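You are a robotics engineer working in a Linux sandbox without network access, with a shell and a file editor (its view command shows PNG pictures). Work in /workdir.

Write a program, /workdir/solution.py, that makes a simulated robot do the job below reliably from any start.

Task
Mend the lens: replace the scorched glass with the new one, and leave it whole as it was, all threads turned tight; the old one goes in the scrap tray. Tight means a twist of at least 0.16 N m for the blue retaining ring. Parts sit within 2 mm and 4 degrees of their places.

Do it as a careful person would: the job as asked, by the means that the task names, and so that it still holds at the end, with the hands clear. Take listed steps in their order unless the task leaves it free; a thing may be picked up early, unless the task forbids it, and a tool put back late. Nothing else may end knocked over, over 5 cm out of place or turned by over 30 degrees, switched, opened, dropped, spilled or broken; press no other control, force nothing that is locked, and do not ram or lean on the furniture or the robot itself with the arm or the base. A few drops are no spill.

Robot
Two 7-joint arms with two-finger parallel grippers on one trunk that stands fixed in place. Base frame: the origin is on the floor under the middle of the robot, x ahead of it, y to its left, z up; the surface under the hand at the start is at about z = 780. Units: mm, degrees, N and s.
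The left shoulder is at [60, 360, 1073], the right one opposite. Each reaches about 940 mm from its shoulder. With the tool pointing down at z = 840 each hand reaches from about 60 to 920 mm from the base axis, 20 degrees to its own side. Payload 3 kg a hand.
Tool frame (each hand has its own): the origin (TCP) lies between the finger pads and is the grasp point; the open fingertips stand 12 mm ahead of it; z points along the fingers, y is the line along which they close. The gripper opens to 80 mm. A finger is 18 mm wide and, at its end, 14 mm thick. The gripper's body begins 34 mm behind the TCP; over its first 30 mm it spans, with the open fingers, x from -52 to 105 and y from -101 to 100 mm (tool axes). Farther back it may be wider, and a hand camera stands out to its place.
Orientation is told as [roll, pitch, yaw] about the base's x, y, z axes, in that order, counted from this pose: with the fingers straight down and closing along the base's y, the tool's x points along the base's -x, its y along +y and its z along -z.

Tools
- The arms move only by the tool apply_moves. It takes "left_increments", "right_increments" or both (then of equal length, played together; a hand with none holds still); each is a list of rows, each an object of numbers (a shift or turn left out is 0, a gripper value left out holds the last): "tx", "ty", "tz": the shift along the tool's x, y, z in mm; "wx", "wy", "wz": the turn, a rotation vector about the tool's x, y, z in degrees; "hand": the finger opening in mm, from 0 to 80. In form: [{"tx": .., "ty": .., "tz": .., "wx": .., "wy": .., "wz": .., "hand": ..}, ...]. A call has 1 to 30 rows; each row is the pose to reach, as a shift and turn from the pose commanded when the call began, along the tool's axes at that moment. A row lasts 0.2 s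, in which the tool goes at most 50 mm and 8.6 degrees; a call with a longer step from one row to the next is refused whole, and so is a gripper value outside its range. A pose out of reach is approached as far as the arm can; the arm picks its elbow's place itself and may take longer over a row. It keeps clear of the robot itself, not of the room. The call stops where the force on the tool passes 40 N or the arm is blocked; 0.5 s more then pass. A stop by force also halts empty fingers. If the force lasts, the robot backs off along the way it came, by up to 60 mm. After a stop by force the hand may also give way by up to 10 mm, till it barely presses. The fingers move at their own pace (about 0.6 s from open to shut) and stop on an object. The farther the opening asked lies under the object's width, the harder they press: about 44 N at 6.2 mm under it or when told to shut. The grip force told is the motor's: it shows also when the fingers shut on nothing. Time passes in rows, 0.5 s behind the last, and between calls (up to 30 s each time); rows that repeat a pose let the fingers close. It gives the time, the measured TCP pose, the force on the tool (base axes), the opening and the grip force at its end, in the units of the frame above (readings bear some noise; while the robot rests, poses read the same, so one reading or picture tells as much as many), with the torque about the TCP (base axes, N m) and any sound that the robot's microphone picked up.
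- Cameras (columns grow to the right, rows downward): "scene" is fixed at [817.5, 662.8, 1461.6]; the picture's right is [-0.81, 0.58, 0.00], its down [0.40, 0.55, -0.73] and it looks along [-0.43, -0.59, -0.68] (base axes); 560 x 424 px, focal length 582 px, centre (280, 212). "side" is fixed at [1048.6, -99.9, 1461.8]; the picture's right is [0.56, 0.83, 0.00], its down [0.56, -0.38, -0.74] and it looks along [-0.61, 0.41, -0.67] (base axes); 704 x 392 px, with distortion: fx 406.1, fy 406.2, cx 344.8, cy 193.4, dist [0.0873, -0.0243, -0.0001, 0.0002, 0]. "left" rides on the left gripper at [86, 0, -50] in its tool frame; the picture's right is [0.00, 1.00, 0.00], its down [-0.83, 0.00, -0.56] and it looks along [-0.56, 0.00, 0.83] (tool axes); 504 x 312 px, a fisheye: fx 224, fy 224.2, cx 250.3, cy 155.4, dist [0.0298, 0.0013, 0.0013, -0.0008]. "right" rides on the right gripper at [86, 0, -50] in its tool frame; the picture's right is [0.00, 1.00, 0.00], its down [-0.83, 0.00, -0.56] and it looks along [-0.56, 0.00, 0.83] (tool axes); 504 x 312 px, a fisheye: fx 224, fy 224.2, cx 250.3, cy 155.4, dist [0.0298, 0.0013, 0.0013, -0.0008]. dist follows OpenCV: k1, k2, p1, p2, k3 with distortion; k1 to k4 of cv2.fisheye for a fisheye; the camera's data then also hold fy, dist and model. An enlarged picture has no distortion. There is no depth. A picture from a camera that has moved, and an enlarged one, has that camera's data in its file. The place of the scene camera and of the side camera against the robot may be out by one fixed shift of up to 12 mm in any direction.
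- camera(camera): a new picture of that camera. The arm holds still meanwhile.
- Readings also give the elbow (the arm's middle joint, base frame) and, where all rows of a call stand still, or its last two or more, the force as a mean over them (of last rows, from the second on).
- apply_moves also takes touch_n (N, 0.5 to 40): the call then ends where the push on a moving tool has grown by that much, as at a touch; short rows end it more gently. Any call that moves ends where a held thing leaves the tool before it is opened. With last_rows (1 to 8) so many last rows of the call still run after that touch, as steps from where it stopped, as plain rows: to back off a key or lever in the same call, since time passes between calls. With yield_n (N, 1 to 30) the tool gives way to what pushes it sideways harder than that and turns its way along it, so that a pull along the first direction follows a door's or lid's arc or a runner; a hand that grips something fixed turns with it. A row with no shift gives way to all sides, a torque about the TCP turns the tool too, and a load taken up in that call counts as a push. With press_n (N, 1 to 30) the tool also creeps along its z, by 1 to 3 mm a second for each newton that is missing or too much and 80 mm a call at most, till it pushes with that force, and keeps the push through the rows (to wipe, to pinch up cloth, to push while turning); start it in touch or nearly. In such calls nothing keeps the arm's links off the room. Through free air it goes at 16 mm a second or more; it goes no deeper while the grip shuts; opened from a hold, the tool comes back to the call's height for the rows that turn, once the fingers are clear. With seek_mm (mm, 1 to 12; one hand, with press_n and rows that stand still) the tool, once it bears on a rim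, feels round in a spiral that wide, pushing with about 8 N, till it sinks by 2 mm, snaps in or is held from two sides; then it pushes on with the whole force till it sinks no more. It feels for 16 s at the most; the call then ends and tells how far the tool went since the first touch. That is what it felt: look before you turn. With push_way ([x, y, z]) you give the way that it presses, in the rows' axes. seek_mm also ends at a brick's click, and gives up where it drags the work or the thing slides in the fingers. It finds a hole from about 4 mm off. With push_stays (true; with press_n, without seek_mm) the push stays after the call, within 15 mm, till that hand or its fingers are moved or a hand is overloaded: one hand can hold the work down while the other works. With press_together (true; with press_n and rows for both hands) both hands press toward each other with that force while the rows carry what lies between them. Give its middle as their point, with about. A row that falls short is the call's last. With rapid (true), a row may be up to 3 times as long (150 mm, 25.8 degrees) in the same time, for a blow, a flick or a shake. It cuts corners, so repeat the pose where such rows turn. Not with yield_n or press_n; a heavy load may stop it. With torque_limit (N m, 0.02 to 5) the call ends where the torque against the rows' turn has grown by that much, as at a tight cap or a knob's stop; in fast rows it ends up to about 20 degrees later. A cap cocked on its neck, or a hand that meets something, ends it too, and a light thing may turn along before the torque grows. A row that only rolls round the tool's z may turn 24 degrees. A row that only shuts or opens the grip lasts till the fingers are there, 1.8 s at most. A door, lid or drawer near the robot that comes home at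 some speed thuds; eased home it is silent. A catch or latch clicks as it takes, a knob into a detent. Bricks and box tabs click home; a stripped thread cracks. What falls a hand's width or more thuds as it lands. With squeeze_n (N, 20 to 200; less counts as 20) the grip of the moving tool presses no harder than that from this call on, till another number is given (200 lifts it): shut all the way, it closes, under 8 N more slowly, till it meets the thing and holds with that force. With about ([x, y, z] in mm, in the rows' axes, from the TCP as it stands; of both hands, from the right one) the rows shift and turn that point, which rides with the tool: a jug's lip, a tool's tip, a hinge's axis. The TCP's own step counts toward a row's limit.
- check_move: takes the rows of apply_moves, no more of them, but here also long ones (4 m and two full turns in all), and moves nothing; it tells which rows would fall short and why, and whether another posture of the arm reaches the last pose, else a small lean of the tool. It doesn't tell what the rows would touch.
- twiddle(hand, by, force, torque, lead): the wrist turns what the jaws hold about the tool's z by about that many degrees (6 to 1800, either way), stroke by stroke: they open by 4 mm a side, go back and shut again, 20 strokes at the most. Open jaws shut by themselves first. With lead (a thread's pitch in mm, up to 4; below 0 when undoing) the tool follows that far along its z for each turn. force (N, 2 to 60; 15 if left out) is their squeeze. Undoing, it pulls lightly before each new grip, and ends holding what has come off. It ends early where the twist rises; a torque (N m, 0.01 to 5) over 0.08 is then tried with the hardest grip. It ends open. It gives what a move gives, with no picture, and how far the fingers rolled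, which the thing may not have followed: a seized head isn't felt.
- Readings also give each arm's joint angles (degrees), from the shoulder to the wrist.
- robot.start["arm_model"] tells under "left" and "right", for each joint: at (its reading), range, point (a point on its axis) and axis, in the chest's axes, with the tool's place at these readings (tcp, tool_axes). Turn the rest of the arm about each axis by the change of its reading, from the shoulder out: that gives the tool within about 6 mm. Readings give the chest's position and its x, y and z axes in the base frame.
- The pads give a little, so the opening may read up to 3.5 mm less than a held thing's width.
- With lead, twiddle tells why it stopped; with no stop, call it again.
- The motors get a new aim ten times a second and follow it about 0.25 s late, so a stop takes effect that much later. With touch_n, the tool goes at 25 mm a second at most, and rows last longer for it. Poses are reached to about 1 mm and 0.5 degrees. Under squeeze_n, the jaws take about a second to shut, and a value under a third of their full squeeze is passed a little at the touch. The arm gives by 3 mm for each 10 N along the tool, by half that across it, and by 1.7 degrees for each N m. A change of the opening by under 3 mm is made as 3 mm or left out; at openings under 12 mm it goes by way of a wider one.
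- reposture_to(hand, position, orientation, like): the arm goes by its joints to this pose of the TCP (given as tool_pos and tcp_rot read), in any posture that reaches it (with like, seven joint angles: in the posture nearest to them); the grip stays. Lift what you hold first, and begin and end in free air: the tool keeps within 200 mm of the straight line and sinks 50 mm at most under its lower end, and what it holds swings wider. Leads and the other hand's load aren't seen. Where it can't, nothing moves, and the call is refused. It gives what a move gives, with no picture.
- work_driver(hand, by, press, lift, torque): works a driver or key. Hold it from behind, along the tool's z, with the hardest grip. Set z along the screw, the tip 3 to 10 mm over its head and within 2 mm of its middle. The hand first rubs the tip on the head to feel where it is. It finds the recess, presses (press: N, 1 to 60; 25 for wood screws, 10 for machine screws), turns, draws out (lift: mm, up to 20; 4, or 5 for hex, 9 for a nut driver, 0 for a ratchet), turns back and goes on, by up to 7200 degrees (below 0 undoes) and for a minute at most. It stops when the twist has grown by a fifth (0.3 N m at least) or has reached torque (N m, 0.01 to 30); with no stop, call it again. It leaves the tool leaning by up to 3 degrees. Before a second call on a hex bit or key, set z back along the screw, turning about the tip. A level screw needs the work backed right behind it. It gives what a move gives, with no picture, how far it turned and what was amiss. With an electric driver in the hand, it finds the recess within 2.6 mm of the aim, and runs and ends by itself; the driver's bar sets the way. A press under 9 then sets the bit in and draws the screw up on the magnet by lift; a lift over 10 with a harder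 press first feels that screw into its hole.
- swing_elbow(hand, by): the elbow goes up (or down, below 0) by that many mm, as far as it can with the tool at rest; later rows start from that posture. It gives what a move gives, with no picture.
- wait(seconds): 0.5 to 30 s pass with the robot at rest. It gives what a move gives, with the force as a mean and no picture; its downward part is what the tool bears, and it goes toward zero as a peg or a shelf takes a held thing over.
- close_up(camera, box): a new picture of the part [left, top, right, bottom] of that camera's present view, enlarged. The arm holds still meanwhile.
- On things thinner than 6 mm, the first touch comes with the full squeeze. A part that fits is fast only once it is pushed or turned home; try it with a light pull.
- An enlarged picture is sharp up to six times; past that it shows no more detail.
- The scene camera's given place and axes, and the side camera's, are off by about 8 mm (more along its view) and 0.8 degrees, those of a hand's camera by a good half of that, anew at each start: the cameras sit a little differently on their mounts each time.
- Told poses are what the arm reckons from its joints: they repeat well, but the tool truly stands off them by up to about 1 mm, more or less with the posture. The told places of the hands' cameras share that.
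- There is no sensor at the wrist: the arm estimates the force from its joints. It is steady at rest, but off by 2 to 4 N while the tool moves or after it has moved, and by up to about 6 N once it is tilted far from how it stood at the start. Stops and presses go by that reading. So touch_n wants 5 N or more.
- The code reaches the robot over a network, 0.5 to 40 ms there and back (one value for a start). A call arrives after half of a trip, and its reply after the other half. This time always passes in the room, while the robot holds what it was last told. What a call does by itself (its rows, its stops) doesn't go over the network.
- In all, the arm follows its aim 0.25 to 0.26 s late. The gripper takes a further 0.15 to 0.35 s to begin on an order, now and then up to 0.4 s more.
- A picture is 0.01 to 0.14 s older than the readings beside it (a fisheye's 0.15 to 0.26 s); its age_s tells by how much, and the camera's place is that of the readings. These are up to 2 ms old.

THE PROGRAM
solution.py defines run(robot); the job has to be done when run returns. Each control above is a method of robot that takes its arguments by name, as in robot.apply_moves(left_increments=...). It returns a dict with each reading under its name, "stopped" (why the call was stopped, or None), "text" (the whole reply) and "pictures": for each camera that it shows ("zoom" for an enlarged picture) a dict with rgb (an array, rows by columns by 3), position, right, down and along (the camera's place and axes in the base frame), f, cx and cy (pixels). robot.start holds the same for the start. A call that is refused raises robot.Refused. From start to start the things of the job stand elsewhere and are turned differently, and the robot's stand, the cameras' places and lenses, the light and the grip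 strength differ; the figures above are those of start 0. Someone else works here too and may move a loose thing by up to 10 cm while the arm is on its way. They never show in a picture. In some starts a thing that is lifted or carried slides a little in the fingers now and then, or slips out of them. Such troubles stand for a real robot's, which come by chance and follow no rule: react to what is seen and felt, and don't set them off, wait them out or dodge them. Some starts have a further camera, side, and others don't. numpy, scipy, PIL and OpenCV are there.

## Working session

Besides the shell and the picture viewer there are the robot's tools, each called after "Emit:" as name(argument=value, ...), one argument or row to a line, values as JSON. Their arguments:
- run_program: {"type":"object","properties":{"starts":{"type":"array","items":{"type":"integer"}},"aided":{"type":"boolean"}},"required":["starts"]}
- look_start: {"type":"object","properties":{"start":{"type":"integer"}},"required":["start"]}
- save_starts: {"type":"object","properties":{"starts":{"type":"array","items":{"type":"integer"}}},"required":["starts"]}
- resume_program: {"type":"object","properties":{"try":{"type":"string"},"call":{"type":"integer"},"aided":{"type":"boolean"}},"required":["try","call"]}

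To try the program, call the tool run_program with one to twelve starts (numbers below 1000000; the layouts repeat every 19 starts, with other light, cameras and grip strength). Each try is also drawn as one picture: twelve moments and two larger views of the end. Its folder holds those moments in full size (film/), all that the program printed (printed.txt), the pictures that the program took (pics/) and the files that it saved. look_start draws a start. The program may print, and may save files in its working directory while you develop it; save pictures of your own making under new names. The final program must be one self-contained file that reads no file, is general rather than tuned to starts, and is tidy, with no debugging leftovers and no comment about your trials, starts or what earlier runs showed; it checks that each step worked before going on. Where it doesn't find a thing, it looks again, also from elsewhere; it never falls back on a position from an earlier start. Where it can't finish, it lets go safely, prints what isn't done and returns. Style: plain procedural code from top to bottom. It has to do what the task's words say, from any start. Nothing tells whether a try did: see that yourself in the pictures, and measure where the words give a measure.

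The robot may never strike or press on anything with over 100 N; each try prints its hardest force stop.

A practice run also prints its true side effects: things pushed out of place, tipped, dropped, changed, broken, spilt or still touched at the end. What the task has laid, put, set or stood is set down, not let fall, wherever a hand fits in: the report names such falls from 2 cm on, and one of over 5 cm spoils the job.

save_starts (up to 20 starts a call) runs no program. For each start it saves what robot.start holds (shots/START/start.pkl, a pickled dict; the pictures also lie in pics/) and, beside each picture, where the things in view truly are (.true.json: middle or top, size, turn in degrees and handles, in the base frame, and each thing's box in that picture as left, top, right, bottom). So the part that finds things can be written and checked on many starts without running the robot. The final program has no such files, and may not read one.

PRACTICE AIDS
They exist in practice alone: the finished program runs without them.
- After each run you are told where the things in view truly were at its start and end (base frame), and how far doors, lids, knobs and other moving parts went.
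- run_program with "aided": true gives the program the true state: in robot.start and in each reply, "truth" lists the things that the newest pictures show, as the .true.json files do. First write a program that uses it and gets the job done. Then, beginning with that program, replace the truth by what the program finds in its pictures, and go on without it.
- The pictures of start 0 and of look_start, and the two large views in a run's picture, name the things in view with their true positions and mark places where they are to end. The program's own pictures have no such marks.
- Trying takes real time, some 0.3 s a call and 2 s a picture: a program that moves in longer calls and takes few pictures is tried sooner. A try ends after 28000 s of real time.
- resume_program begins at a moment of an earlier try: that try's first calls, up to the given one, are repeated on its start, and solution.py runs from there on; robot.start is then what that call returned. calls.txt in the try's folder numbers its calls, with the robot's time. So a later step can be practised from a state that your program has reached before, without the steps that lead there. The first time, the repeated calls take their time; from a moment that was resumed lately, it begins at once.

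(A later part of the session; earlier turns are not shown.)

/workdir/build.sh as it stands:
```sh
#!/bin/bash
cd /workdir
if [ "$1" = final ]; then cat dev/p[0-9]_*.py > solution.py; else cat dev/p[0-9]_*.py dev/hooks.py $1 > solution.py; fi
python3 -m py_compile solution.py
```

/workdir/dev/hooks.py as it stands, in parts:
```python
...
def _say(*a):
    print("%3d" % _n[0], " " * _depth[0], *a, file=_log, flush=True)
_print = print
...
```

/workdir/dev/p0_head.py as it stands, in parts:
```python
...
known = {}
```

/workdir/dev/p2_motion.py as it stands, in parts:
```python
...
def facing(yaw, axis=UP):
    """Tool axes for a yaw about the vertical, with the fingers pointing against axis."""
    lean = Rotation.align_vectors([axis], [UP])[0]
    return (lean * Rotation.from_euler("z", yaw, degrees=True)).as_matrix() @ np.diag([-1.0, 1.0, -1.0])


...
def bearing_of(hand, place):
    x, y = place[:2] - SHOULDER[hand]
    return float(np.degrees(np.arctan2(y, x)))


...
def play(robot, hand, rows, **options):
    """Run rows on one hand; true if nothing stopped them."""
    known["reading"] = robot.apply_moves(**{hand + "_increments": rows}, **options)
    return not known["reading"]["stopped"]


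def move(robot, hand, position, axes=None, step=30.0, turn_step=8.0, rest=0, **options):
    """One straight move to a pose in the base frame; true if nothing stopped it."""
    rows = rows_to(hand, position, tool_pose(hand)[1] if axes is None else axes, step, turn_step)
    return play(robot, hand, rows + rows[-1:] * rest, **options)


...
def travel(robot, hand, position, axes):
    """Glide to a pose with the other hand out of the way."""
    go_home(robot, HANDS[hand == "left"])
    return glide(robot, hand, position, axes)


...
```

```bash
cd /workdir && cat > dev/e7.py <<'E'

def run(robot):
    known.update(reading=robot.start, mount={}, place={}, held=None, stack=[])
    h = "left"
    ring = np.array([t for t in robot.start["truth"] if t["name"] == "blue retaining ring"][0]["centre"], float)
    def do(tag, rows, **k):
        play(robot, h, rows, **k)
        r = known["reading"]
        _say(tag, "t%.0f" % r["time"], r[h + "_tool_pos"], r[h + "_tcp_rot"], "F", r[h + "_contact_force"], r[h + "_moment"], r[h + "_finger_gap"], r[h+"_gripper_force"], (r["stopped"] or "")[:30])
        return r
    def roll(by, rise=0):
        n = int(np.ceil(abs(by) / 20))
        return [{"wz": by * k / n, "tz": -rise * k / n} for k in range(1, n + 1)]
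    b = bearing_of(h, ring)
    travel(robot, h, np.r_[ring[:2], 930], facing(b))
    move(robot, h, np.r_[ring[:2], 900], facing(b), 10, rest=1)
    z = 878 - 16 + 12
    move(robot, h, np.r_[ring[:2], z], facing(b), 5, rest=1)
    rng = np.random.default_rng(int(ring[0]))
    turned = 0
    way = 1
    depths = []
    event = None
    for i in range(260):
        if turned > 880: way = -1
        if turned < 200: way = 1
        S = 37 if way > 0 else 120
        if way < 0: do("pre", roll(-60))
        do("close", [{"hand": 0.}] * 2, squeeze_n=60)
        r = do("turn", roll(-way * S, way * S / 240))
        turned += way * S
        before = np.array(r[h + "_tool_pos"])
        depth = 878 + turned / 240 - (before[2] - 12)
        depths.append(depth)
        r = do("open", [{"hand": 74.}] * 2)
        if r[h + "_finger_gap"] < 72.4 or (np.hypot(*r[h + "_contact_force"][:2]) > 7 and np.linalg.norm(r[h + "_tool_pos"] - before) > 2):
            event = (i, way, turned, round(depth, 1))
            break
        do("back", roll(S if way > 0 else -60, depth - rng.uniform(13, 19)))
    _print("grips", len(depths), np.histogram(depths, np.arange(11, 22))[0], event)
E
./build.sh dev/e7.py
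```

```text
(no output)
```

Emit:
run_program(
  starts=[1,3,5,7,8,9],
  aided=true,
)

```text
start 1: the program crashed; ended at 64 s after 49 calls; force stops 0; side effects: none; picture: runs/016_start1/film.png
truly, at the start (base frame, mm): lens barrel middle [734.0, 122.0, 817.0], turned -101.0 degrees; new glass middle [766.0, 273.0, 788.0], turned 125.0 degrees; brass pressure ring middle [734.0, 122.0, 866.0], turned -101.0 degrees; blue retaining ring middle [734.0, 122.0, 861.0], turned -101.0 degrees; scorched glass middle [734.0, 122.0, 856.0], turned -101.0 degrees; lens scrap top [600.0, 94.0, 784.0], turned -108.0 degrees; white optics pad middle [615.0, 215.0, 782.0], turned -90.0 degrees; scrap tray middle [600.0, 94.0, 792.0], turned -108.0 degrees; blue reset button middle [838.0, 419.0, 826.0], slid to -0.0 (shut 0.0, open 2.0); grade dial middle [835.0, 478.0, 834.0], turned to -45.0 degrees (shut -45.0, open 45.0); extractor switch middle [835.0, 543.0, 834.0], turned to 40.0 degrees (shut -40.0, open 40.0); keyboard drawer middle [658.0, 380.0, 650.0], slid to 0.0 (shut 0.0, open 240.0)
truly, at the end (base frame, mm): lens barrel middle [734.0, 122.0, 817.0], turned -101.0 degrees; new glass middle [766.0, 273.0, 788.0], turned 125.0 degrees; brass pressure ring middle [734.0, 121.0, 866.0], turned -101.0 degrees; blue retaining ring middle [734.0, 122.0, 862.0], turned -53.0 degrees; scorched glass middle [734.0, 121.0, 856.0], turned -101.0 degrees; lens scrap top [600.0, 94.0, 784.0], turned -108.0 degrees; white lot card middle [855.0, 90.0, 781.0], turned -87.0 degrees; scrap tray middle [600.0, 94.0, 792.0], turned -108.0 degrees; white optics pad middle [615.0, 215.0, 782.0], turned -90.0 degrees; ink pad middle [900.0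, 260.0, 788.0], turned -90.0 degrees; rubber stamp middle [930.0, 359.0, 819.0], turned -90.0 degrees; blue reset button middle [838.0, 419.0, 826.0], slid to -0.0 (shut 0.0, open 2.0); dark piston middle [1053.0, 170.0, 822.0], turned -15.0 degrees; dark piston middle [1053.0, 68.0, 822.0], turned 60.0 degrees; keyboard drawer middle [658.0, 380.0, 650.0], slid to 0.0 (shut 0.0, open 240.0); dark piston middle [1053.0, 272.0, 822.0], turned -90.0 degrees
truly, parts that move: blue reset button slides from 0 (shut) to 2 (open) mm: -0 at the start, -0 to -0 on the way, -0 at the end; grade dial turns from -45 (shut) to 45 (open) degrees: -45 at the start, -45 to -45 on the way, -45 at the end; extractor switch turns from -40 (shut) to 40 (open) degrees: 40 at the start, 40 to 40 on the way, 40 at the end; keyboard drawer slides from 0 (shut) to 240 (open) mm: 0 at the start, 0 to 0 on the way, 0 at the end
Traceback (most recent call last):
  File "solution.py", line 1025, in run
    do("back", roll(S if way > 0 else -60, depth - rng.uniform(13, 19)))
    ~~^^^^^^^^^^^^^^^^^^^^^^^^^^^^^^^^^^^^^^^^^^^^^^^^^^^^^^^^^^^^^^^^^^
  File "solution.py", line 993, in do
    play(robot, h, rows, **k)
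    ~~~~^^^^^^^^^^^^^^^^^^^^^
  File "solution.py", line 316, in play
    known["reading"] = robot.apply_moves(**{hand + "_increments": rows}, **options)
                       ~~~~~~~~~~~~~~~~~^^^^^^^^^^^^^^^^^^^^^^^^^^^^^^^^^^^^^^^^^^^
Refused: row 1 steps farther than a row can; nothing moved

start 3: the program crashed; ended at 54 s after 41 calls; force stops 0; side effects: none; picture: runs/016_start3/film.png
truly, at the start (base frame, mm): lens barrel middle [771.0, 82.0, 817.0], turned -100.0 degrees; new glass middle [771.0, 298.0, 791.0], turned 102.0 degrees; brass pressure ring middle [771.0, 82.0, 866.0], turned -100.0 degrees; blue retaining ring middle [771.0, 82.0, 861.0], turned -100.0 degrees; scorched glass middle [771.0, 82.0, 856.0], turned -100.0 degrees; lens scrap top [710.0, -70.0, 784.0], turned -90.0 degrees; scrap tray middle [710.0, -70.0, 792.0], turned -90.0 degrees; white optics pad middle [781.0, 247.0, 782.0], turned -113.0 degrees
truly, at the end (base frame, mm): lens barrel middle [771.0, 82.0, 817.0], turned -100.0 degrees; new glass middle [771.0, 298.0, 791.0], turned 102.0 degrees; brass pressure ring middle [771.0, 82.0, 866.0], turned -100.0 degrees; blue retaining ring middle [771.0, 82.0, 862.0], turned -125.0 degrees; scorched glass middle [771.0, 82.0, 856.0], turned -100.0 degrees; lens scrap top [710.0, -70.0, 784.0], turned -90.0 degrees; scrap tray middle [710.0, -70.0, 792.0], turned -90.0 degrees; white optics pad middle [781.0, 247.0, 782.0], turned -113.0 degrees; white lot card middle [955.0, 90.0, 781.0], turned -87.0 degrees; ink pad middle [1000.0, 260.0, 788.0], turned -90.0 degrees; keyboard drawer middle [758.0, 380.0, 650.0], slid to 0.0 (shut 0.0, open 240.0); blue reset button middle [938.0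, 419.0, 826.0], slid to -0.0 (shut 0.0, open 2.0); dark piston middle [1153.0, 68.0, 822.0], turned 60.0 degrees; rubber stamp middle [1030.0, 359.0, 819.0], turned -90.0 degrees; dark piston middle [1153.0, 170.0, 822.0], turned -15.0 degrees; dark piston middle [1153.0, 272.0, 822.0], turned -90.0 degrees
truly, parts that move: blue reset button slides from 0 (shut) to 2 (open) mm: -0 at the start, -0 to -0 on the way, -0 at the end; keyboard drawer slides from 0 (shut) to 240 (open) mm: 0 at the start, 0 to 0 on the way, 0 at the end
Traceback (most recent call last):
  File "solution.py", line 1025, in run
    do("back", roll(S if way > 0 else -60, depth - rng.uniform(13, 19)))
    ~~^^^^^^^^^^^^^^^^^^^^^^^^^^^^^^^^^^^^^^^^^^^^^^^^^^^^^^^^^^^^^^^^^^
  File "solution.py", line 993, in do
    play(robot, h, rows, **k)
    ~~~~^^^^^^^^^^^^^^^^^^^^^
  File "solution.py", line 316, in play
    known["reading"] = robot.apply_moves(**{hand + "_increments": rows}, **options)
                       ~~~~~~~~~~~~~~~~~^^^^^^^^^^^^^^^^^^^^^^^^^^^^^^^^^^^^^^^^^^^
Refused: row 1 steps farther than a row can; nothing moved

start 5: the program crashed; ended at 19 s after 13 calls; force stops 0; side effects: none; picture: runs/016_start5/film.png
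truly, at the start (base frame, mm): lens barrel middle [654.0, 57.0, 817.0], turned -95.0 degrees; new glass middle [547.0, 70.0, 788.0], turned 138.0 degrees; brass pressure ring middle [654.0, 57.0, 866.0], turned -95.0 degrees; blue retaining ring middle [654.0, 57.0, 861.0], turned -95.0 degrees; scorched glass middle [654.0, 57.0, 856.0], turned -95.0 degrees; lens scrap top [610.0, -120.0, 784.0], turned -90.0 degrees; white optics pad middle [615.0, 165.0, 782.0], turned -90.0 degrees; blue reset button middle [838.0, 369.0, 826.0], slid to -0.0 (shut 0.0, open 2.0); scrap tray middle [610.0, -120.0, 792.0], turned -90.0 degrees; grade dial middle [835.0, 428.0, 834.0], turned to -45.0 degrees (shut -45.0, open 45.0); extractor switch middle [835.0, 492.0, 834.0], turned to 40.0 degrees (shut -40.0, open 40.0); ink pad middle [900.0, 210.0, 788.0], turned -90.0 degrees; rubber stamp middle [930.0, 309.0, 819.0], turned -90.0 degrees
truly, at the end (base frame, mm): lens barrel middle [654.0, 57.0, 817.0], turned -95.0 degrees; new glass middle [547.0, 70.0, 788.0], turned 138.0 degrees; brass pressure ring middle [654.0, 57.0, 866.0], turned -95.0 degrees; blue retaining ring middle [654.0, 57.0, 861.0], turned -21.0 degrees; scorched glass middle [654.0, 57.0, 856.0], turned -95.0 degrees; lens scrap top [610.0, -120.0, 784.0], turned -90.0 degrees; white optics pad middle [615.0, 165.0, 782.0], turned -90.0 degrees; scrap tray middle [610.0, -120.0, 792.0], turned -90.0 degrees; white lot card middle [855.0, 40.0, 781.0], turned -87.0 degrees; ink pad middle [900.0, 210.0, 788.0], turned -90.0 degrees; keyboard drawer middle [658.0, 330.0, 650.0], slid to 0.0 (shut 0.0, open 240.0); blue reset button middle [838.0, 369.0, 826.0], slid to -0.0 (shut 0.0, open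 2.0); rubber stamp middle [930.0, 309.0, 819.0], turned -90.0 degrees; dark piston middle [1053.0, 18.0, 822.0], turned 60.0 degrees; dark piston middle [1053.0, 120.0, 822.0], turned -15.0 degrees; grade dial middle [835.0, 428.0, 834.0], turned to -45.0 degrees (shut -45.0, open 45.0)
truly, parts that move: blue reset button slides from 0 (shut) to 2 (open) mm: -0 at the start, -0 to -0 on the way, -0 at the end; grade dial turns from -45 (shut) to 45 (open) degrees: -45 at the start, -45 to -45 on the way, -45 at the end; extractor switch turns from -40 (shut) to 40 (open) degrees: 40 at the start, 40 to 40 on the way, 40 at the end; keyboard drawer slides from 0 (shut) to 240 (open) mm: 0 at the start, 0 to 0 on the way, 0 at the end
Traceback (most recent call last):
  File "solution.py", line 1025, in run
    do("back", roll(S if way > 0 else -60, depth - rng.uniform(13, 19)))
    ~~^^^^^^^^^^^^^^^^^^^^^^^^^^^^^^^^^^^^^^^^^^^^^^^^^^^^^^^^^^^^^^^^^^
  File "solution.py", line 993, in do
    play(robot, h, rows, **k)
    ~~~~^^^^^^^^^^^^^^^^^^^^^
  File "solution.py", line 316, in play
    known["reading"] = robot.apply_moves(**{hand + "_increments": rows}, **options)
                       ~~~~~~~~~~~~~~~~~^^^^^^^^^^^^^^^^^^^^^^^^^^^^^^^^^^^^^^^^^^^
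Refused: row 1 steps farther than a row can; nothing moved

start 7: the program crashed; ended at 26 s after 17 calls; force stops 0; side effects: none; picture: runs/016_start7/film.png
truly, at the start (base frame, mm): lens barrel middle [637.0, 223.0, 817.0], turned -105.0 degrees; new glass middle [509.0, 263.0, 792.0], turned -153.0 degrees; brass pressure ring middle [636.0, 223.0, 866.0], turned -105.0 degrees; blue retaining ring middle [637.0, 223.0, 861.0], turned -105.0 degrees; scorched glass middle [636.0, 223.0, 856.0], turned -105.0 degrees; lens scrap top [616.0, 48.0, 784.0], turned -62.0 degrees; scrap tray middle [616.0, 48.0, 792.0], turned -62.0 degrees; white optics pad middle [501.0, 214.0, 782.0], turned -85.0 degrees; white lot card middle [755.0, 140.0, 781.0], turned -87.0 degrees; blue reset button middle [738.0, 469.0, 826.0], slid to -0.0 (shut 0.0, open 2.0); grade dial middle [735.0, 528.0, 834.0], turned to -45.0 degrees (shut -45.0, open 45.0); enamel mug middle [860.0, -220.0, 910.0], turned 110.0 degrees; keyboard drawer middle [559.0, 430.0, 650.0], slid to 0.0 (shut 0.0, open 240.0); extractor switch middle [735.0, 592.0, 834.0], turned to 40.0 degrees (shut -40.0, open 40.0)
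truly, at the end (base frame, mm): lens barrel middle [636.0, 223.0, 817.0], turned -105.0 degrees; new glass middle [509.0, 263.0, 792.0], turned -153.0 degrees; brass pressure ring middle [637.0, 223.0, 866.0], turned -105.0 degrees; blue retaining ring middle [636.0, 223.0, 862.0], turned 8.0 degrees; scorched glass middle [637.0, 223.0, 856.0], turned -105.0 degrees; lens scrap top [616.0, 48.0, 784.0], turned -62.0 degrees; white optics pad middle [501.0, 214.0, 782.0], turned -85.0 degrees; white lot card middle [755.0, 140.0, 781.0], turned -87.0 degrees; ink pad middle [800.0, 310.0, 788.0], turned -90.0 degrees; scrap tray middle [616.0, 48.0, 792.0], turned -62.0 degrees; blue reset button middle [738.0, 469.0, 826.0], slid to -0.0 (shut 0.0, open 2.0); rubber stamp middle [830.0, 409.0, 819.0], turned -90.0 degrees; keyboard drawer middle [559.0, 430.0, 650.0], slid to 0.0 (shut 0.0, open 240.0); dark piston middle [953.0, 220.0, 822.0], turned -15.0 degrees; grade dial middle [735.0, 528.0, 834.0], turned to -45.0 degrees (shut -45.0, open 45.0); dark piston middle [953.0, 322.0, 822.0], turned -90.0 degrees
truly, parts that move: blue reset button slides from 0 (shut) to 2 (open) mm: -0 at the start, -0 to -0 on the way, -0 at the end; grade dial turns from -45 (shut) to 45 (open) degrees: -45 at the start, -45 to -45 on the way, -45 at the end; keyboard drawer slides from 0 (shut) to 240 (open) mm: 0 at the start, 0 to 0 on the way, 0 at the end; extractor switch turns from -40 (shut) to 40 (open) degrees: 40 at the start, 40 to 40 on the way, 40 at the end
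Traceback (most recent call last):
  File "solution.py", line 1025, in run
    do("back", roll(S if way > 0 else -60, depth - rng.uniform(13, 19)))
    ~~^^^^^^^^^^^^^^^^^^^^^^^^^^^^^^^^^^^^^^^^^^^^^^^^^^^^^^^^^^^^^^^^^^
  File "solution.py", line 993, in do
    play(robot, h, rows, **k)
    ~~~~^^^^^^^^^^^^^^^^^^^^^
  File "solution.py", line 316, in play
    known["reading"] = robot.apply_moves(**{hand + "_increments": rows}, **options)
                       ~~~~~~~~~~~~~~~~~^^^^^^^^^^^^^^^^^^^^^^^^^^^^^^^^^^^^^^^^^^^
Refused: row 1 steps farther than a row can; nothing moved

start 8: the program crashed; ended at 35 s after 25 calls; force stops 0; side effects: none; picture: runs/016_start8/film.png
truly, at the start (base frame, mm): lens barrel middle [777.0, 145.0, 817.0], turned -91.0 degrees; new glass middle [595.0, 223.0, 788.0], turned 21.0 degrees; brass pressure ring middle [777.0, 145.0, 866.0], turned -91.0 degrees; blue retaining ring middle [777.0, 145.0, 861.0], turned -91.0 degrees; scorched glass middle [777.0, 145.0, 856.0], turned -91.0 degrees; lens scrap top [646.0, 112.0, 784.0], turned -103.0 degrees; white optics pad middle [665.0, 265.0, 782.0], turned -90.0 degrees; scrap tray middle [646.0, 112.0, 792.0], turned -103.0 degrees
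truly, at the end (base frame, mm): lens barrel middle [778.0, 145.0, 817.0], turned -91.0 degrees; new glass middle [595.0, 223.0, 788.0], turned 21.0 degrees; brass pressure ring middle [777.0, 145.0, 866.0], turned -91.0 degrees; blue retaining ring middle [778.0, 145.0, 862.0], turned 90.0 degrees; scorched glass middle [777.0, 145.0, 856.0], turned -91.0 degrees; lens scrap top [646.0, 112.0, 784.0], turned -103.0 degrees; white lot card middle [905.0, 140.0, 781.0], turned -87.0 degrees; scrap tray middle [646.0, 112.0, 792.0], turned -103.0 degrees; white optics pad middle [665.0, 265.0, 782.0], turned -90.0 degrees; ink pad middle [950.0, 310.0, 788.0], turned -90.0 degrees; gauge plunger middle [1025.0, -10.0, 802.0], slid to -0.0 (shut 0.0, open 10.0); gauge needle middle [1046.0, -10.0, 903.0], turned to -0.0 degrees (shut 0.0, open 342.0); dark piston middle [1103.0, 118.0, 822.0], turned 60.0 degrees; dark piston middle [1103.0, 220.0, 822.0], turned -15.0 degrees; rubber stamp middle [980.0, 409.0, 819.0], turned -90.0 degrees; blue reset button middle [888.0, 469.0, 826.0], slid to -0.0 (shut 0.0, open 2.0)
truly, parts that move: gauge needle turns from 0 (shut) to 342 (open) degrees: -0 at the start, -0 to -0 on the way, -0 at the end; gauge plunger slides from 0 (shut) to 10 (open) mm: -0 at the start, -0 to -0 on the way, -0 at the end; blue reset button slides from 0 (shut) to 2 (open) mm: -0 at the start, -0 to -0 on the way, -0 at the end
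Traceback (most recent call last):
  File "solution.py", line 1025, in run
    do("back", roll(S if way > 0 else -60, depth - rng.uniform(13, 19)))
    ~~^^^^^^^^^^^^^^^^^^^^^^^^^^^^^^^^^^^^^^^^^^^^^^^^^^^^^^^^^^^^^^^^^^
  File "solution.py", line 993, in do
    play(robot, h, rows, **k)
    ~~~~^^^^^^^^^^^^^^^^^^^^^
  File "solution.py", line 316, in play
    known["reading"] = robot.apply_moves(**{hand + "_increments": rows}, **options)
                       ~~~~~~~~~~~~~~~~~^^^^^^^^^^^^^^^^^^^^^^^^^^^^^^^^^^^^^^^^^^^
Refused: row 1 steps farther than a row can; nothing moved

start 9: the program crashed; ended at 29 s after 21 calls; force stops 0; side effects: none; picture: runs/016_start9/film.png
truly, at the start (base frame, mm): lens barrel middle [714.0, 152.0, 817.0], turned -92.0 degrees; new glass middle [816.0, 185.0, 788.0], turned 80.0 degrees; brass pressure ring middle [714.0, 152.0, 866.0], turned -92.0 degrees; blue retaining ring middle [714.0, 152.0, 861.0], turned -92.0 degrees; scorched glass middle [714.0, 152.0, 856.0], turned -92.0 degrees; lens scrap top [710.0, -20.0, 784.0], turned -90.0 degrees; scrap tray middle [710.0, -20.0, 792.0], turned -90.0 degrees; white optics pad middle [715.0, 265.0, 782.0], turned -90.0 degrees
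truly, at the end (base frame, mm): lens barrel middle [714.0, 152.0, 817.0], turned -92.0 degrees; new glass middle [816.0, 185.0, 788.0], turned 80.0 degrees; brass pressure ring middle [714.0, 152.0, 866.0], turned -92.0 degrees; blue retaining ring middle [714.0, 152.0, 862.0], turned 51.0 degrees; scorched glass middle [714.0, 152.0, 856.0], turned -92.0 degrees; lens scrap top [710.0, -20.0, 784.0], turned -90.0 degrees; white optics pad middle [715.0, 265.0, 782.0], turned -90.0 degrees; scrap tray middle [710.0, -20.0, 792.0], turned -90.0 degrees; white lot card middle [955.0, 140.0, 781.0], turned -87.0 degrees; ink pad middle [1000.0, 310.0, 788.0], turned -90.0 degrees; keyboard drawer middle [759.0, 430.0, 650.0], slid to 0.0 (shut 0.0, open 240.0); blue reset button middle [938.0, 469.0, 826.0], slid to -0.0 (shut 0.0, open 2.0); rubber stamp middle [1030.0, 409.0, 819.0], turned -90.0 degrees; grade dial middle [935.0, 528.0, 834.0], turned to -45.0 degrees (shut -45.0, open 45.0); dark piston middle [1153.0, 118.0, 822.0], turned 60.0 degrees; dark piston middle [1153.0, 220.0, 822.0], turned -15.0 degrees
truly, parts that move: keyboard drawer slides from 0 (shut) to 240 (open) mm: 0 at the start, 0 to 0 on the way, 0 at the end; blue reset button slides from 0 (shut) to 2 (open) mm: -0 at the start, -0 to -0 on the way, -0 at the end; grade dial turns from -45 (shut) to 45 (open) degrees: -45 at the start, -45 to -45 on the way, -45 at the end
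Traceback (most recent call last):
  File "solution.py", line 1025, in run
    do("back", roll(S if way > 0 else -60, depth - rng.uniform(13, 19)))
    ~~^^^^^^^^^^^^^^^^^^^^^^^^^^^^^^^^^^^^^^^^^^^^^^^^^^^^^^^^^^^^^^^^^^
  File "solution.py", line 993, in do
    play(robot, h, rows, **k)
    ~~~~^^^^^^^^^^^^^^^^^^^^^
  File "solution.py", line 316, in play
    known["reading"] = robot.apply_moves(**{hand + "_increments": rows}, **options)
                       ~~~~~~~~~~~~~~~~~^^^^^^^^^^^^^^^^^^^^^^^^^^^^^^^^^^^^^^^^^^^
Refused: row 1 steps farther than a row can; nothing moved
```

```bash
cd /workdir && python3 - <<'E'
s=open('dev/e7.py').read()
s=s.replace('''do("back", roll(S if way > 0 else -60, depth - rng.uniform(13, 19)))''','''rows = roll(S if way > 0 else -60)
        do("back", rows + [dict(rows[-1], tz=float(rng.uniform(13, 19) - depth))])''')
open('dev/e7.py','w').write(s)
E
./build.sh dev/e7.py
```

```text
(no output)
```

Emit:
run_program(
  starts=[3,4,8,9],
  aided=true,
)

```text
start 3: the program ran to its end; ended at 1496 s after 1105 calls; force stops 0; side effects: none; picture: runs/017_start3/film.png
truly, at the start (base frame, mm): lens barrel middle [771.0, 82.0, 817.0], turned -100.0 degrees; new glass middle [771.0, 298.0, 791.0], turned 102.0 degrees; brass pressure ring middle [771.0, 82.0, 866.0], turned -100.0 degrees; blue retaining ring middle [771.0, 82.0, 861.0], turned -100.0 degrees; scorched glass middle [771.0, 82.0, 856.0], turned -100.0 degrees; lens scrap top [710.0, -70.0, 784.0], turned -90.0 degrees; scrap tray middle [710.0, -70.0, 792.0], turned -90.0 degrees; white optics pad middle [781.0, 247.0, 782.0], turned -113.0 degrees
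truly, at the end (base frame, mm): lens barrel middle [771.0, 82.0, 817.0], turned -100.0 degrees; new glass middle [771.0, 298.0, 791.0], turned 102.0 degrees; brass pressure ring middle [771.0, 84.0, 866.0], turned -100.0 degrees; blue retaining ring middle [771.0, 82.0, 862.0], turned 112.0 degrees; scorched glass middle [771.0, 83.0, 856.0], turned -100.0 degrees; lens scrap top [710.0, -70.0, 784.0], turned -90.0 degrees; scrap tray middle [710.0, -70.0, 792.0], turned -90.0 degrees; white optics pad middle [781.0, 247.0, 782.0], turned -113.0 degrees; white lot card middle [955.0, 90.0, 781.0], turned -87.0 degrees; ink pad middle [1000.0, 260.0, 788.0], turned -90.0 degrees; keyboard drawer middle [758.0, 380.0, 650.0], slid to 0.0 (shut 0.0, open 240.0); blue reset button middle [938.0, 419.0, 826.0], slid to -0.0 (shut 0.0, open 2.0); dark piston middle [1153.0, 68.0, 822.0], turned 60.0 degrees; rubber stamp middle [1030.0, 359.0, 819.0], turned -90.0 degrees; dark piston middle [1153.0, 170.0, 822.0], turned -15.0 degrees; dark piston middle [1153.0, 272.0, 822.0], turned -90.0 degrees
truly, parts that move: blue reset button slides from 0 (shut) to 2 (open) mm: -0 at the start, -0 to -0 on the way, -0 at the end; keyboard drawer slides from 0 (shut) to 240 (open) mm: 0 at the start, 0 to 0 on the way, 0 at the end
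grips 260 [ 0  8 44 48 37 31 51 35  6  0] None

start 4: the program crashed; ended at 12 s after 9 calls; force stops 0; side effects: none; picture: runs/017_start4/film.png
truly, at the start (base frame, mm): lens barrel middle [771.0, -51.0, 817.0], turned -89.0 degrees; new glass middle [624.0, 71.0, 791.0], turned -125.0 degrees; brass pressure ring middle [771.0, -51.0, 866.0], turned -89.0 degrees; blue retaining ring middle [771.0, -51.0, 861.0], turned -89.0 degrees; scorched glass middle [771.0, -51.0, 856.0], turned -89.0 degrees; lens scrap top [660.0, -170.0, 784.0], turned -90.0 degrees; white optics pad middle [665.0, 115.0, 782.0], turned -90.0 degrees; scrap tray middle [660.0, -170.0, 792.0], turned -90.0 degrees; blue reset button middle [888.0, 319.0, 826.0], slid to -0.0 (shut 0.0, open 2.0); keyboard drawer middle [708.0, 280.0, 650.0], slid to 0.0 (shut 0.0, open 240.0)
truly, at the end (base frame, mm): lens barrel middle [771.0, -51.0, 817.0], turned -89.0 degrees; new glass middle [624.0, 71.0, 791.0], turned -125.0 degrees; brass pressure ring middle [771.0, -51.0, 866.0], turned -89.0 degrees; blue retaining ring middle [771.0, -51.0, 861.0], turned -89.0 degrees; scorched glass middle [771.0, -51.0, 856.0], turned -89.0 degrees; lens scrap top [660.0, -170.0, 784.0], turned -90.0 degrees; white lot card middle [905.0, -10.0, 781.0], turned -87.0 degrees; scrap tray middle [660.0, -170.0, 792.0], turned -90.0 degrees; white optics pad middle [665.0, 115.0, 782.0], turned -90.0 degrees; ink pad middle [950.0, 160.0, 788.0], turned -90.0 degrees; dark piston middle [1103.0, -32.0, 822.0], turned 60.0 degrees; dark piston middle [1103.0, 70.0, 822.0], turned -15.0 degrees; rubber stamp middle [980.0, 259.0, 819.0], turned -90.0 degrees; blue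 reset button middle [888.0, 319.0, 826.0], slid to -0.0 (shut 0.0, open 2.0); dark piston middle [1103.0, 172.0, 822.0], turned -90.0 degrees; keyboard drawer middle [708.0, 280.0, 650.0], slid to 0.0 (shut 0.0, open 240.0)
truly, parts that move: blue reset button slides from 0 (shut) to 2 (open) mm: -0 at the start, -0 to -0 on the way, -0 at the end; keyboard drawer slides from 0 (shut) to 240 (open) mm: 0 at the start, 0 to 0 on the way, 0 at the end
Traceback (most recent call last):
  File "solution.py", line 1026, in run
    do("back", rows + [dict(rows[-1], tz=float(rng.uniform(13, 19) - depth))])
    ~~^^^^^^^^^^^^^^^^^^^^^^^^^^^^^^^^^^^^^^^^^^^^^^^^^^^^^^^^^^^^^^^^^^^^^^^^
  File "solution.py", line 993, in do
    play(robot, h, rows, **k)
    ~~~~^^^^^^^^^^^^^^^^^^^^^
  File "solution.py", line 316, in play
    known["reading"] = robot.apply_moves(**{hand + "_increments": rows}, **options)
                       ~~~~~~~~~~~~~~~~~^^^^^^^^^^^^^^^^^^^^^^^^^^^^^^^^^^^^^^^^^^^
Refused: row 3 steps farther than a row can; nothing moved

start 8: the program ran to its end; ended at 1526 s after 1105 calls; force stops 0; side effects: none; picture: runs/017_start8/film.png
truly, at the start (base frame, mm): lens barrel middle [777.0, 145.0, 817.0], turned -91.0 degrees; new glass middle [595.0, 223.0, 788.0], turned 21.0 degrees; brass pressure ring middle [777.0, 145.0, 866.0], turned -91.0 degrees; blue retaining ring middle [777.0, 145.0, 861.0], turned -91.0 degrees; scorched glass middle [777.0, 145.0, 856.0], turned -91.0 degrees; lens scrap top [646.0, 112.0, 784.0], turned -103.0 degrees; white optics pad middle [665.0, 265.0, 782.0], turned -90.0 degrees; scrap tray middle [646.0, 112.0, 792.0], turned -103.0 degrees
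truly, at the end (base frame, mm): lens barrel middle [778.0, 145.0, 817.0], turned -92.0 degrees; new glass middle [595.0, 223.0, 788.0], turned 21.0 degrees; brass pressure ring middle [778.0, 143.0, 866.0], turned -92.0 degrees; blue retaining ring middle [778.0, 145.0, 862.0], turned 79.0 degrees; scorched glass middle [778.0, 144.0, 856.0], turned -92.0 degrees; lens scrap top [646.0, 112.0, 784.0], turned -103.0 degrees; white lot card middle [905.0, 140.0, 781.0], turned -87.0 degrees; scrap tray middle [646.0, 112.0, 792.0], turned -103.0 degrees; white optics pad middle [665.0, 265.0, 782.0], turned -90.0 degrees; ink pad middle [950.0, 310.0, 788.0], turned -90.0 degrees; gauge plunger middle [1025.0, -10.0, 802.0], slid to -0.0 (shut 0.0, open 10.0); gauge needle middle [1046.0, -10.0, 903.0], turned to -0.0 degrees (shut 0.0, open 342.0); dark piston middle [1103.0, 118.0, 822.0], turned 60.0 degrees; dark piston middle [1103.0, 220.0, 822.0], turned -15.0 degrees; rubber stamp middle [980.0, 409.0, 819.0], turned -90.0 degrees; blue reset button middle [888.0, 469.0, 826.0], slid to -0.0 (shut 0.0, open 2.0)
truly, parts that move: gauge needle turns from 0 (shut) to 342 (open) degrees: -0 at the start, -0 to -0 on the way, -0 at the end; gauge plunger slides from 0 (shut) to 10 (open) mm: -0 at the start, -0 to -0 on the way, -0 at the end; blue reset button slides from 0 (shut) to 2 (open) mm: -0 at the start, -0 to -0 on the way, -0 at the end
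grips 260 [ 0 11 38 51 43 37 47 30  3  0] None

start 9: the program ran to its end; ended at 1478 s after 1105 calls; force stops 0; side effects: none; picture: runs/017_start9/film.png
truly, at the start (base frame, mm): lens barrel middle [714.0, 152.0, 817.0], turned -92.0 degrees; new glass middle [816.0, 185.0, 788.0], turned 80.0 degrees; brass pressure ring middle [714.0, 152.0, 866.0], turned -92.0 degrees; blue retaining ring middle [714.0, 152.0, 861.0], turned -92.0 degrees; scorched glass middle [714.0, 152.0, 856.0], turned -92.0 degrees; lens scrap top [710.0, -20.0, 784.0], turned -90.0 degrees; scrap tray middle [710.0, -20.0, 792.0], turned -90.0 degrees; white optics pad middle [715.0, 265.0, 782.0], turned -90.0 degrees
truly, at the end (base frame, mm): lens barrel middle [716.0, 154.0, 817.0], turned -93.0 degrees; new glass middle [816.0, 185.0, 788.0], turned 80.0 degrees; brass pressure ring middle [716.0, 152.0, 866.0], turned -93.0 degrees; blue retaining ring middle [716.0, 154.0, 862.0], turned 122.0 degrees; scorched glass middle [716.0, 153.0, 856.0], turned -93.0 degrees; lens scrap top [710.0, -20.0, 784.0], turned -90.0 degrees; white optics pad middle [715.0, 265.0, 782.0], turned -90.0 degrees; scrap tray middle [710.0, -20.0, 792.0], turned -90.0 degrees; white lot card middle [955.0, 140.0, 781.0], turned -87.0 degrees; ink pad middle [1000.0, 310.0, 788.0], turned -90.0 degrees; keyboard drawer middle [759.0, 430.0, 650.0], slid to 0.0 (shut 0.0, open 240.0); blue reset button middle [938.0, 469.0, 826.0], slid to -0.0 (shut 0.0, open 2.0); rubber stamp middle [1030.0, 409.0, 819.0], turned -90.0 degrees; grade dial middle [935.0, 528.0, 834.0], turned to -45.0 degrees (shut -45.0, open 45.0); dark piston middle [1153.0, 118.0,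 822.0], turned 60.0 degrees; dark piston middle [1153.0, 220.0, 822.0], turned -15.0 degrees
truly, parts that move: keyboard drawer slides from 0 (shut) to 240 (open) mm: 0 at the start, 0 to 0 on the way, 0 at the end; blue reset button slides from 0 (shut) to 2 (open) mm: -0 at the start, -0 to -0 on the way, -0 at the end; grade dial turns from -45 (shut) to 45 (open) degrees: -45 at the start, -45 to -45 on the way, -45 at the end
grips 260 [ 0  6 51 46 44 33 37 32 11  0] None
```

```bash
cd /workdir; ls runs/012_start1; for s in 1 3 4 5 6 7 8 9; do echo == $s; awk '/> fit_in_lens/,/< fit_in_lens/' runs/012_start$s/log.txt | grep -E '< measure' | awk '{$1="";$2="";$3=""; print}' | sed 's/fit(//; s/ *[0-9.]*s$//' | cut -c1-90 | tr '\n' '|' ; echo; done | cut -c1-900
```

```text
bare_041.png
bare_045.png
bare_097.png
bare_104.png
bare_109.png
bare_119.png
calls.txt
film
film.png
known_0.pkl
known_109.pkl
known_128.pkl
known_147.pkl
known_173.pkl
known_198.pkl
known_2.pkl
known_220.pkl
known_4.pkl
known_45.pkl
known_end.pkl
log.txt
m_002.pkl
m_004.pkl
m_008.pkl
m_010.pkl
m_012.pkl
m_017.pkl
m_019.pkl
m_026.pkl
m_028.pkl
m_030.pkl
m_035.pkl
m_037.pkl
m_047.pkl
m_050.pkl
m_054.pkl
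m_100.pkl
m_111.pkl
m_114.pkl
m_118.pkl
m_121.pkl
m_130.pkl
m_133.pkl
m_137.pkl
m_140.pkl
m_147.pkl
m_150.pkl
m_157.pkl
m_161.pkl
m_166.pkl
m_167.pkl
m_173.pkl
m_177.pkl
m_182.pkl
m_186.pkl
m_191.pkl
m_192.pkl
m_198.pkl
m_202.pkl
m_207.pkl
m_211.pkl
m_216.pkl
m_217.pkl
m_261.pkl
pics
printed.txt
solution.py
== 1
   neck [737.39 120.32 853.33] tilt [ 0.34 -0.06] s0.77)|   new glass [738.22 120.2 927.45] tilt [ 0.32 -0.81] s0.91)|   new glass [737.03 120.63 864.04] tilt [ 0.27 -0.25] s0.90)|   new glass [736.76 120.73 863.64] tilt [ 0.17 -0.21] s0.87)|   brass ring [737.39 120.57 936.65] tilt [0. 0.34] s0.91)|   brass ring [736.09 121.18 873.93] tilt [ 0.34 -0.28] s0.86)|   brass ring [736.23 121.26 873.34] tilt [-0.04 -0.19] s0.88)|   blue ring [736.26 121.19 978.1 ] tilt [0.49 0.06] s0.89)|   blue ring [736.87 121.85 878.11] tilt [ 0.36 -0.21] s0.88)|
== 3
   neck [772.08 80.47 851.95] tilt [ 0.45 -0.22] s0.83)|   new glass [771.74 79.52 926.53] tilt [0.36 0.46] s0.95)|   new glass [771.7 80.61 863.93] tilt [ 0.27 -0.1 ] s0.94)|   new glass [771.77 80.33 864.06] tilt [ 0.24 -0.08] s0.93)|   brass ring [771.45 79.81 937.48] tilt [ 0.21 -0.19] s0.87)|   brass ring [772. 80.25 874.15] tilt [ 0.22 -0.2 ] s0.94)|   brass ring [772.01 80.01 873.47] tilt [ 0.07 -0.17] s0.93)|   blue ring [772.8 79.87 977.9 ] tilt [ 0.82 -0.05] s0.90)|   blue ring [772.3 79.95 878.45] tilt [ 0.42 -0.01] s0.94)|
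== 4
   neck [771.26 -51.93 853.47] tilt [0.36 0.36] s0.84)|   new glass [770.77 -51.16 927.09] tilt [0.15 0.3 ] s0.85)|   new glass [770.35 -52.11 865.27] tilt [0.36 0.17] s0.92)|   new glass [770.19 -52.03 864.11] tilt [0.16 0.25] s0.86)|   brass ring [769.61 -51.7 937.58] tilt [ 0.77 -0.09] s0.77)|   brass ring [769.62 -52.87 874.13] tilt [0.68 0.14] s0.93)|   brass ring [769.73 -52.63 873.85] tilt [0.36 0.11] s0.88)|   blue ring [770.14 -52.34 977.72] tilt [ 0.45 -0.45] s0.79)|   blue ring [766.87 -48.74 878.84] tilt [0.97 0.44] s0.85)|
== 5
   neck [655.82 56.57 851.92] tilt [ 0.08 -0.09] s0.81)|   new glass [653.53 57.64 927.53] tilt [0.35 0.16] s0.94)|   new glass [655.94 57.23 863.45] tilt [-0.02 -0.02] s0.92)|   new glass [656.17 57.21 863.61] tilt [-0.1 0.02] s0.90)|   brass ring [656.98 57.72 936.39] tilt [-0.15 0.11] s0.94)|   brass ring [656.11 58.24 873.43] tilt [-0.08 -0.07] s0.91)|   brass ring [656.61 57.28 873.28] tilt [-0.26 -0.04] s0.88)|   blue ring [656.83 57.93 978.64] tilt [-0.23 0.06] s0.92)|   blue ring [656.27 56.52 878.02] tilt [0.12 0.06] s0.92)|
== 6
   neck [738.56 -37.81 852.45] tilt [0.26 0.23] s0.87)|   new glass [737.07 -37.42 925.99] tilt [0.19 0.67] s0.98)|   new glass [738.51 -37.27 863.73] tilt [0.21 0.25] s0.97)|   new glass [738.22 -37.92 863.76] tilt [0.38 0.76] s0.98)|   brass ring [738.73 -36.05 937.56] tilt [ 0.18 -0.02] s0.97)|   brass ring [738.6 -38.16 873.67] tilt [0.23 0.27] s0.96)|   brass ring [738.38 -38.35 873.59] tilt [0.18 0.23] s0.95)|   blue ring [739.14 -38.01 978.35] tilt [0.11 0.56] s0.91)|   blue ring [741.25 -39.57 877.9 ] tilt [0.21 0.26] s0.98)|
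== 7
   neck [639.2 226.94 852.59] tilt [ 0.29 -0.15] s0.81)|   new glass [637.47 226.7 927.07] tilt [ 0.1 -0.26] s0.96)|   new glass [638.5 227.54 864.08] tilt [ 0.18 -0.24] s0.91)|   new glass [638.64 227.44 863.75] tilt [ 0.09 -0.1 ] s0.90)|   brass ring [638.6 227.94 937.8 ] tilt [ 0.16 -0.54] s0.93)|   brass ring [638.67 226.64 873.9 ] tilt [ 0.27 -0.33] s0.92)|   brass ring [638.86 226.79 874.16] tilt [ 0.11 -0.14] s0.92)|   blue ring [638.19 227.04 977.14] tilt [0.01 0.14] s0.90)|   blue ring [643.52 227.36 878.12] tilt [ 0.26 -0.28] s0.85)|
== 8
   neck [779.71 146.76 852.96] tilt [ 0.07 -0.03] s0.77)|   new glass [777.97 147.75 926.14] tilt [-0.17 0.08] s0.90)|   new glass [779.04 147.27 863.57] tilt [0.47 0.14] s0.90)|   new glass [779.74 146.8 864.68] tilt [-0.04 0.18] s0.86)|   brass ring [779.41 148.1 936.96] tilt [-0.17 0.23] s0.89)|   brass ring [779.45 146.27 873.99] tilt [0.31 0.11] s0.85)|   brass ring [779.35 146.22 874.26] tilt [-0.23 0.22] s0.86)|   blue ring [779.74 146.72 977.47] tilt [0.06 0.25] s0.85)|   blue ring [779.13 146.98 878.76] tilt [0.3 0.04] s0.90)|
== 9
   neck [716.39 151.71 852.83] tilt [ 0.19 -0.32] s0.86)|   new glass [717.33 152.79 926.81] tilt [ 0.03 -0.03] s0.95)|   new glass [715.83 152.38 864.2 ] tilt [ 0.12 -0.28] s0.93)|   new glass [715.74 152.59 864.11] tilt [ 0.19 -0.27] s0.90)|   brass ring [715.49 153.01 937.38] tilt [ 0.57 -0. ] s0.84)|   brass ring [715.7 152.29 873.97] tilt [ 0.2 -0.35] s0.96)|   brass ring [715.59 152.53 873.9 ] tilt [ 0.08 -0.42] s0.96)|   blue ring [715.49 153.2 977.22] tilt [ 0.37 -0.52] s0.90)|   blue ring [714.77 153.86 878.53] tilt [ 0.25 -0.28] s0.91)|
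```

```bash
cd /workdir && awk '/> calibrate/,/mount/' runs/012_start4/log.txt | cut -c1-190; for s in 1 3 5 6 7 8 9; do grep mount runs/012_start$s/log.txt | tail -1 | cut -c1-170; done
```

```text
  5  > calibrate left
  6   . apply r  t4 [399.4, -400.0, 1099.8] [-0.1, 0.0, 0.0] F [-1.7, -0.5, -0.5] Mz -0.02 gap 79.9 0.1  
  7   . apply l  t6 [724.4, -31.2, 987.5] [0.0, 0.2, -30.4] F [0.1, -2.0, 0.4] Mz 0.01 gap 79.9 0.1  
  8   < measure blue ring fit([781.29 -51.89 871.66] tilt [ 0.02 -0.42] s0.89) 0.5s
  9   . apply l  t9 [725.0, -30.8, 988.6] [-0.2, 0.0, 39.4] F [-0.4, 1.0, 0.8] Mz 0.0 gap 79.9 0.1  
 10   < measure blue ring fit([773.77 -42.1  872.54] tilt [ 0.39 -0.34] s0.91) 0.4s
 11   . apply l  t11 [723.8, -30.7, 923.2] [-0.2, 0.0, 39.3] F [-1.9, -0.7, 0.9] Mz 0.09 gap 79.9 0.1  
 12   < measure blue ring fit([774.24 -42.4  872.35] tilt [ 0.54 -0.3 ] s0.76) 0.7s
 13   . apply l  t13 [723.6, -30.8, 934.3] [-0.2, 0.0, 39.3] F [-1.5, -1.0, -0.6] Mz 0.08 gap 79.9 0.0  
 14   . apply l  t15 [724.4, -31.0, 935.2] [0.2, 0.0, -30.4] F [-2.7, -0.3, 0.5] Mz 0.1 gap 79.9 0.1  
 15   . apply l  t18 [724.0, -31.1, 934.9] [-0.1, 0.2, -100.4] F [-1.8, -1.8, 0.4] Mz 0.06 gap 79.9 0.2  
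 16   . apply l  t19 [725.3, -31.1, 922.6] [-0.1, 0.2, -100.4] F [-1.3, -1.5, -3.0] Mz 0.14 gap 79.9 0.1  
 17   < measure blue ring fit([775.18 -61.97 872.35] tilt [-0.32 -0.  ] s0.91) 0.4s
 18   . apply l  t21 [724.5, -30.8, 988.1] [0.0, -0.6, -100.4] F [-0.8, 0.5, 0.9] Mz -0.08 gap 79.9 0.0  
 19   < measure blue ring fit([776.06 -61.98 873.16] tilt [-0.22  0.2 ] s0.93) 0.4s
 19  < calibrate left True 
 19     mount {'left': array([-25.67,  -2.19,  -7.55,  -0.33,   6.78, -10.34])} {'lens': array([774.49, -41.91, 878.  ]), 'new glass': array([624. ,  49.5, 816. ]), 'tray': array([ 650., -17
 23  > calibrate right
 24   . apply l  t31 [398.0, 398.8, 1098.9] [0.0, -0.1, 0.2] F [-1.2, -1.8, 1.3] Mz -0.11 gap 79.9 0.0  
 25   . apply r  t35 [765.4, -47.1, 989.0] [0.3, -0.1, 23.7] F [-1.2, -1.0, 0.2] Mz -0.07 gap 79.9 0.1  
 26   < measure blue ring fit([771.48 -49.84 864.07] tilt [-0.  0.] s0.79) 0.8s
 27   . apply r  t38 [764.6, -47.6, 987.9] [-0.2, 0.3, 94.0] F [1.2, -0.1, 0.9] Mz -0.04 gap 79.9 0.1  
 28   < measure blue ring fit([769.07 -50.84 864.32] tilt [-0.01  0.55] s0.85) 0.4s
 29   . apply r  t41 [764.0, -45.6, 923.0] [0.2, 0.0, 93.9] F [0.2, 0.3, -0.2] Mz -0.05 gap 79.9 0.0  
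 30   < measure blue ring fit([768.52 -49.57 862.93] tilt [-0.01  0.  ] s0.80) 0.5s
 31   . apply r  t42 [763.8, -45.8, 934.9] [0.2, 0.0, 93.9] F [-0.1, -1.0, -1.0] Mz 0.07 gap 79.9 0.0  
 32   . apply r  t44 [764.1, -46.4, 935.5] [0.2, -0.2, 24.1] F [0.4, -0.1, -0.3] Mz 0.1 gap 79.9 0.1  
 33   . apply r  t47 [764.4, -45.9, 934.5] [0.1, 0.1, -46.0] F [0.3, 0.4, -0.1] Mz 0.02 gap 79.9 0.1  
 34   . apply r  t48 [764.7, -47.0, 923.1] [-0.4, 0.1, -46.0] F [1.3, -1.3, 0.0] Mz -0.05 gap 79.9 0.0  
 35   < measure blue ring fit([773.38 -52.89 862.06] tilt [ 0.82 -0.02] s0.88) 0.4s
 36   . apply r  t50 [763.4, -45.6, 988.3] [0.2, -0.5, -46.0] F [0.0, 0.3, -0.6] Mz -0.05 gap 79.9 0.0  
 37   < measure blue ring fit([772.94 -51.99 863.64] tilt [ 0.75 -0.12] s0.90) 0.4s
 37  < calibrate right True 
 37     mount {'left': array([-25.67,  -2.19,  -7.55,  -0.33,   6.78, -10.34]), 'right': array([ -1.68,   5.95, -13.82,  -0.25,   0.04,   0.23])} {'lens': array([770.56, -51.87, 878.  ]), 'n
253     . apply l {'torque_limit': 0.32} t491 [736.2, 121.3, 869.3] [0.0, 0.1, -50.1] F [0.5, 1.3, 1.6] Mz -0.15 gap 58.1 30.0 stopped in row 21 (left hand): the torque g
286     . apply l {'torque_limit': 0.32} t546 [774.5, 80.0, 868.0] [0.0, -0.2, -28.7] F [3.5, -1.5, -0.2] Mz -0.22 gap 56.9 32.7 stopped in row 16 (left hand): the torque
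281     . apply l {'torque_limit': 0.32} t558 [657.2, 57.4, 867.8] [0.1, -0.2, 29.7] F [1.3, 1.3, -0.9] Mz -0.3 gap 57.7 26.2 stopped in row 3 (left hand): the torque gre
259     . apply l {'torque_limit': 0.32} t519 [738.8, -36.3, 868.5] [0.2, 0.0, -62.2] F [-0.4, -0.9, -1.9] Mz -0.23 gap 57.2 43.3 stopped in row 20 (left hand): the torqu
314     . apply l {'torque_limit': 0.32} t661 [641.0, 230.0, 870.4] [0.1, -0.3, -45.5] F [-0.4, 0.2, -1.6] Mz -0.1 gap 57.7 20.8 stopped in row 21 (left hand): the torque
279     . apply l {'torque_limit': 0.32} t569 [779.3, 145.2, 872.2] [0.0, 0.0, -51.7] F [-0.2, 1.8, 1.5] Mz -0.18 gap 57.0 28.1 stopped in row 22 (left hand): the torque 
265     . apply l {'torque_limit': 0.32} t518 [713.8, 152.8, 870.7] [0.3, 0.2, 46.3] F [-2.9, 0.2, 1.4] Mz -0.02 gap 58.0 22.9 stopped in row 2 (left hand): the torque gr
```

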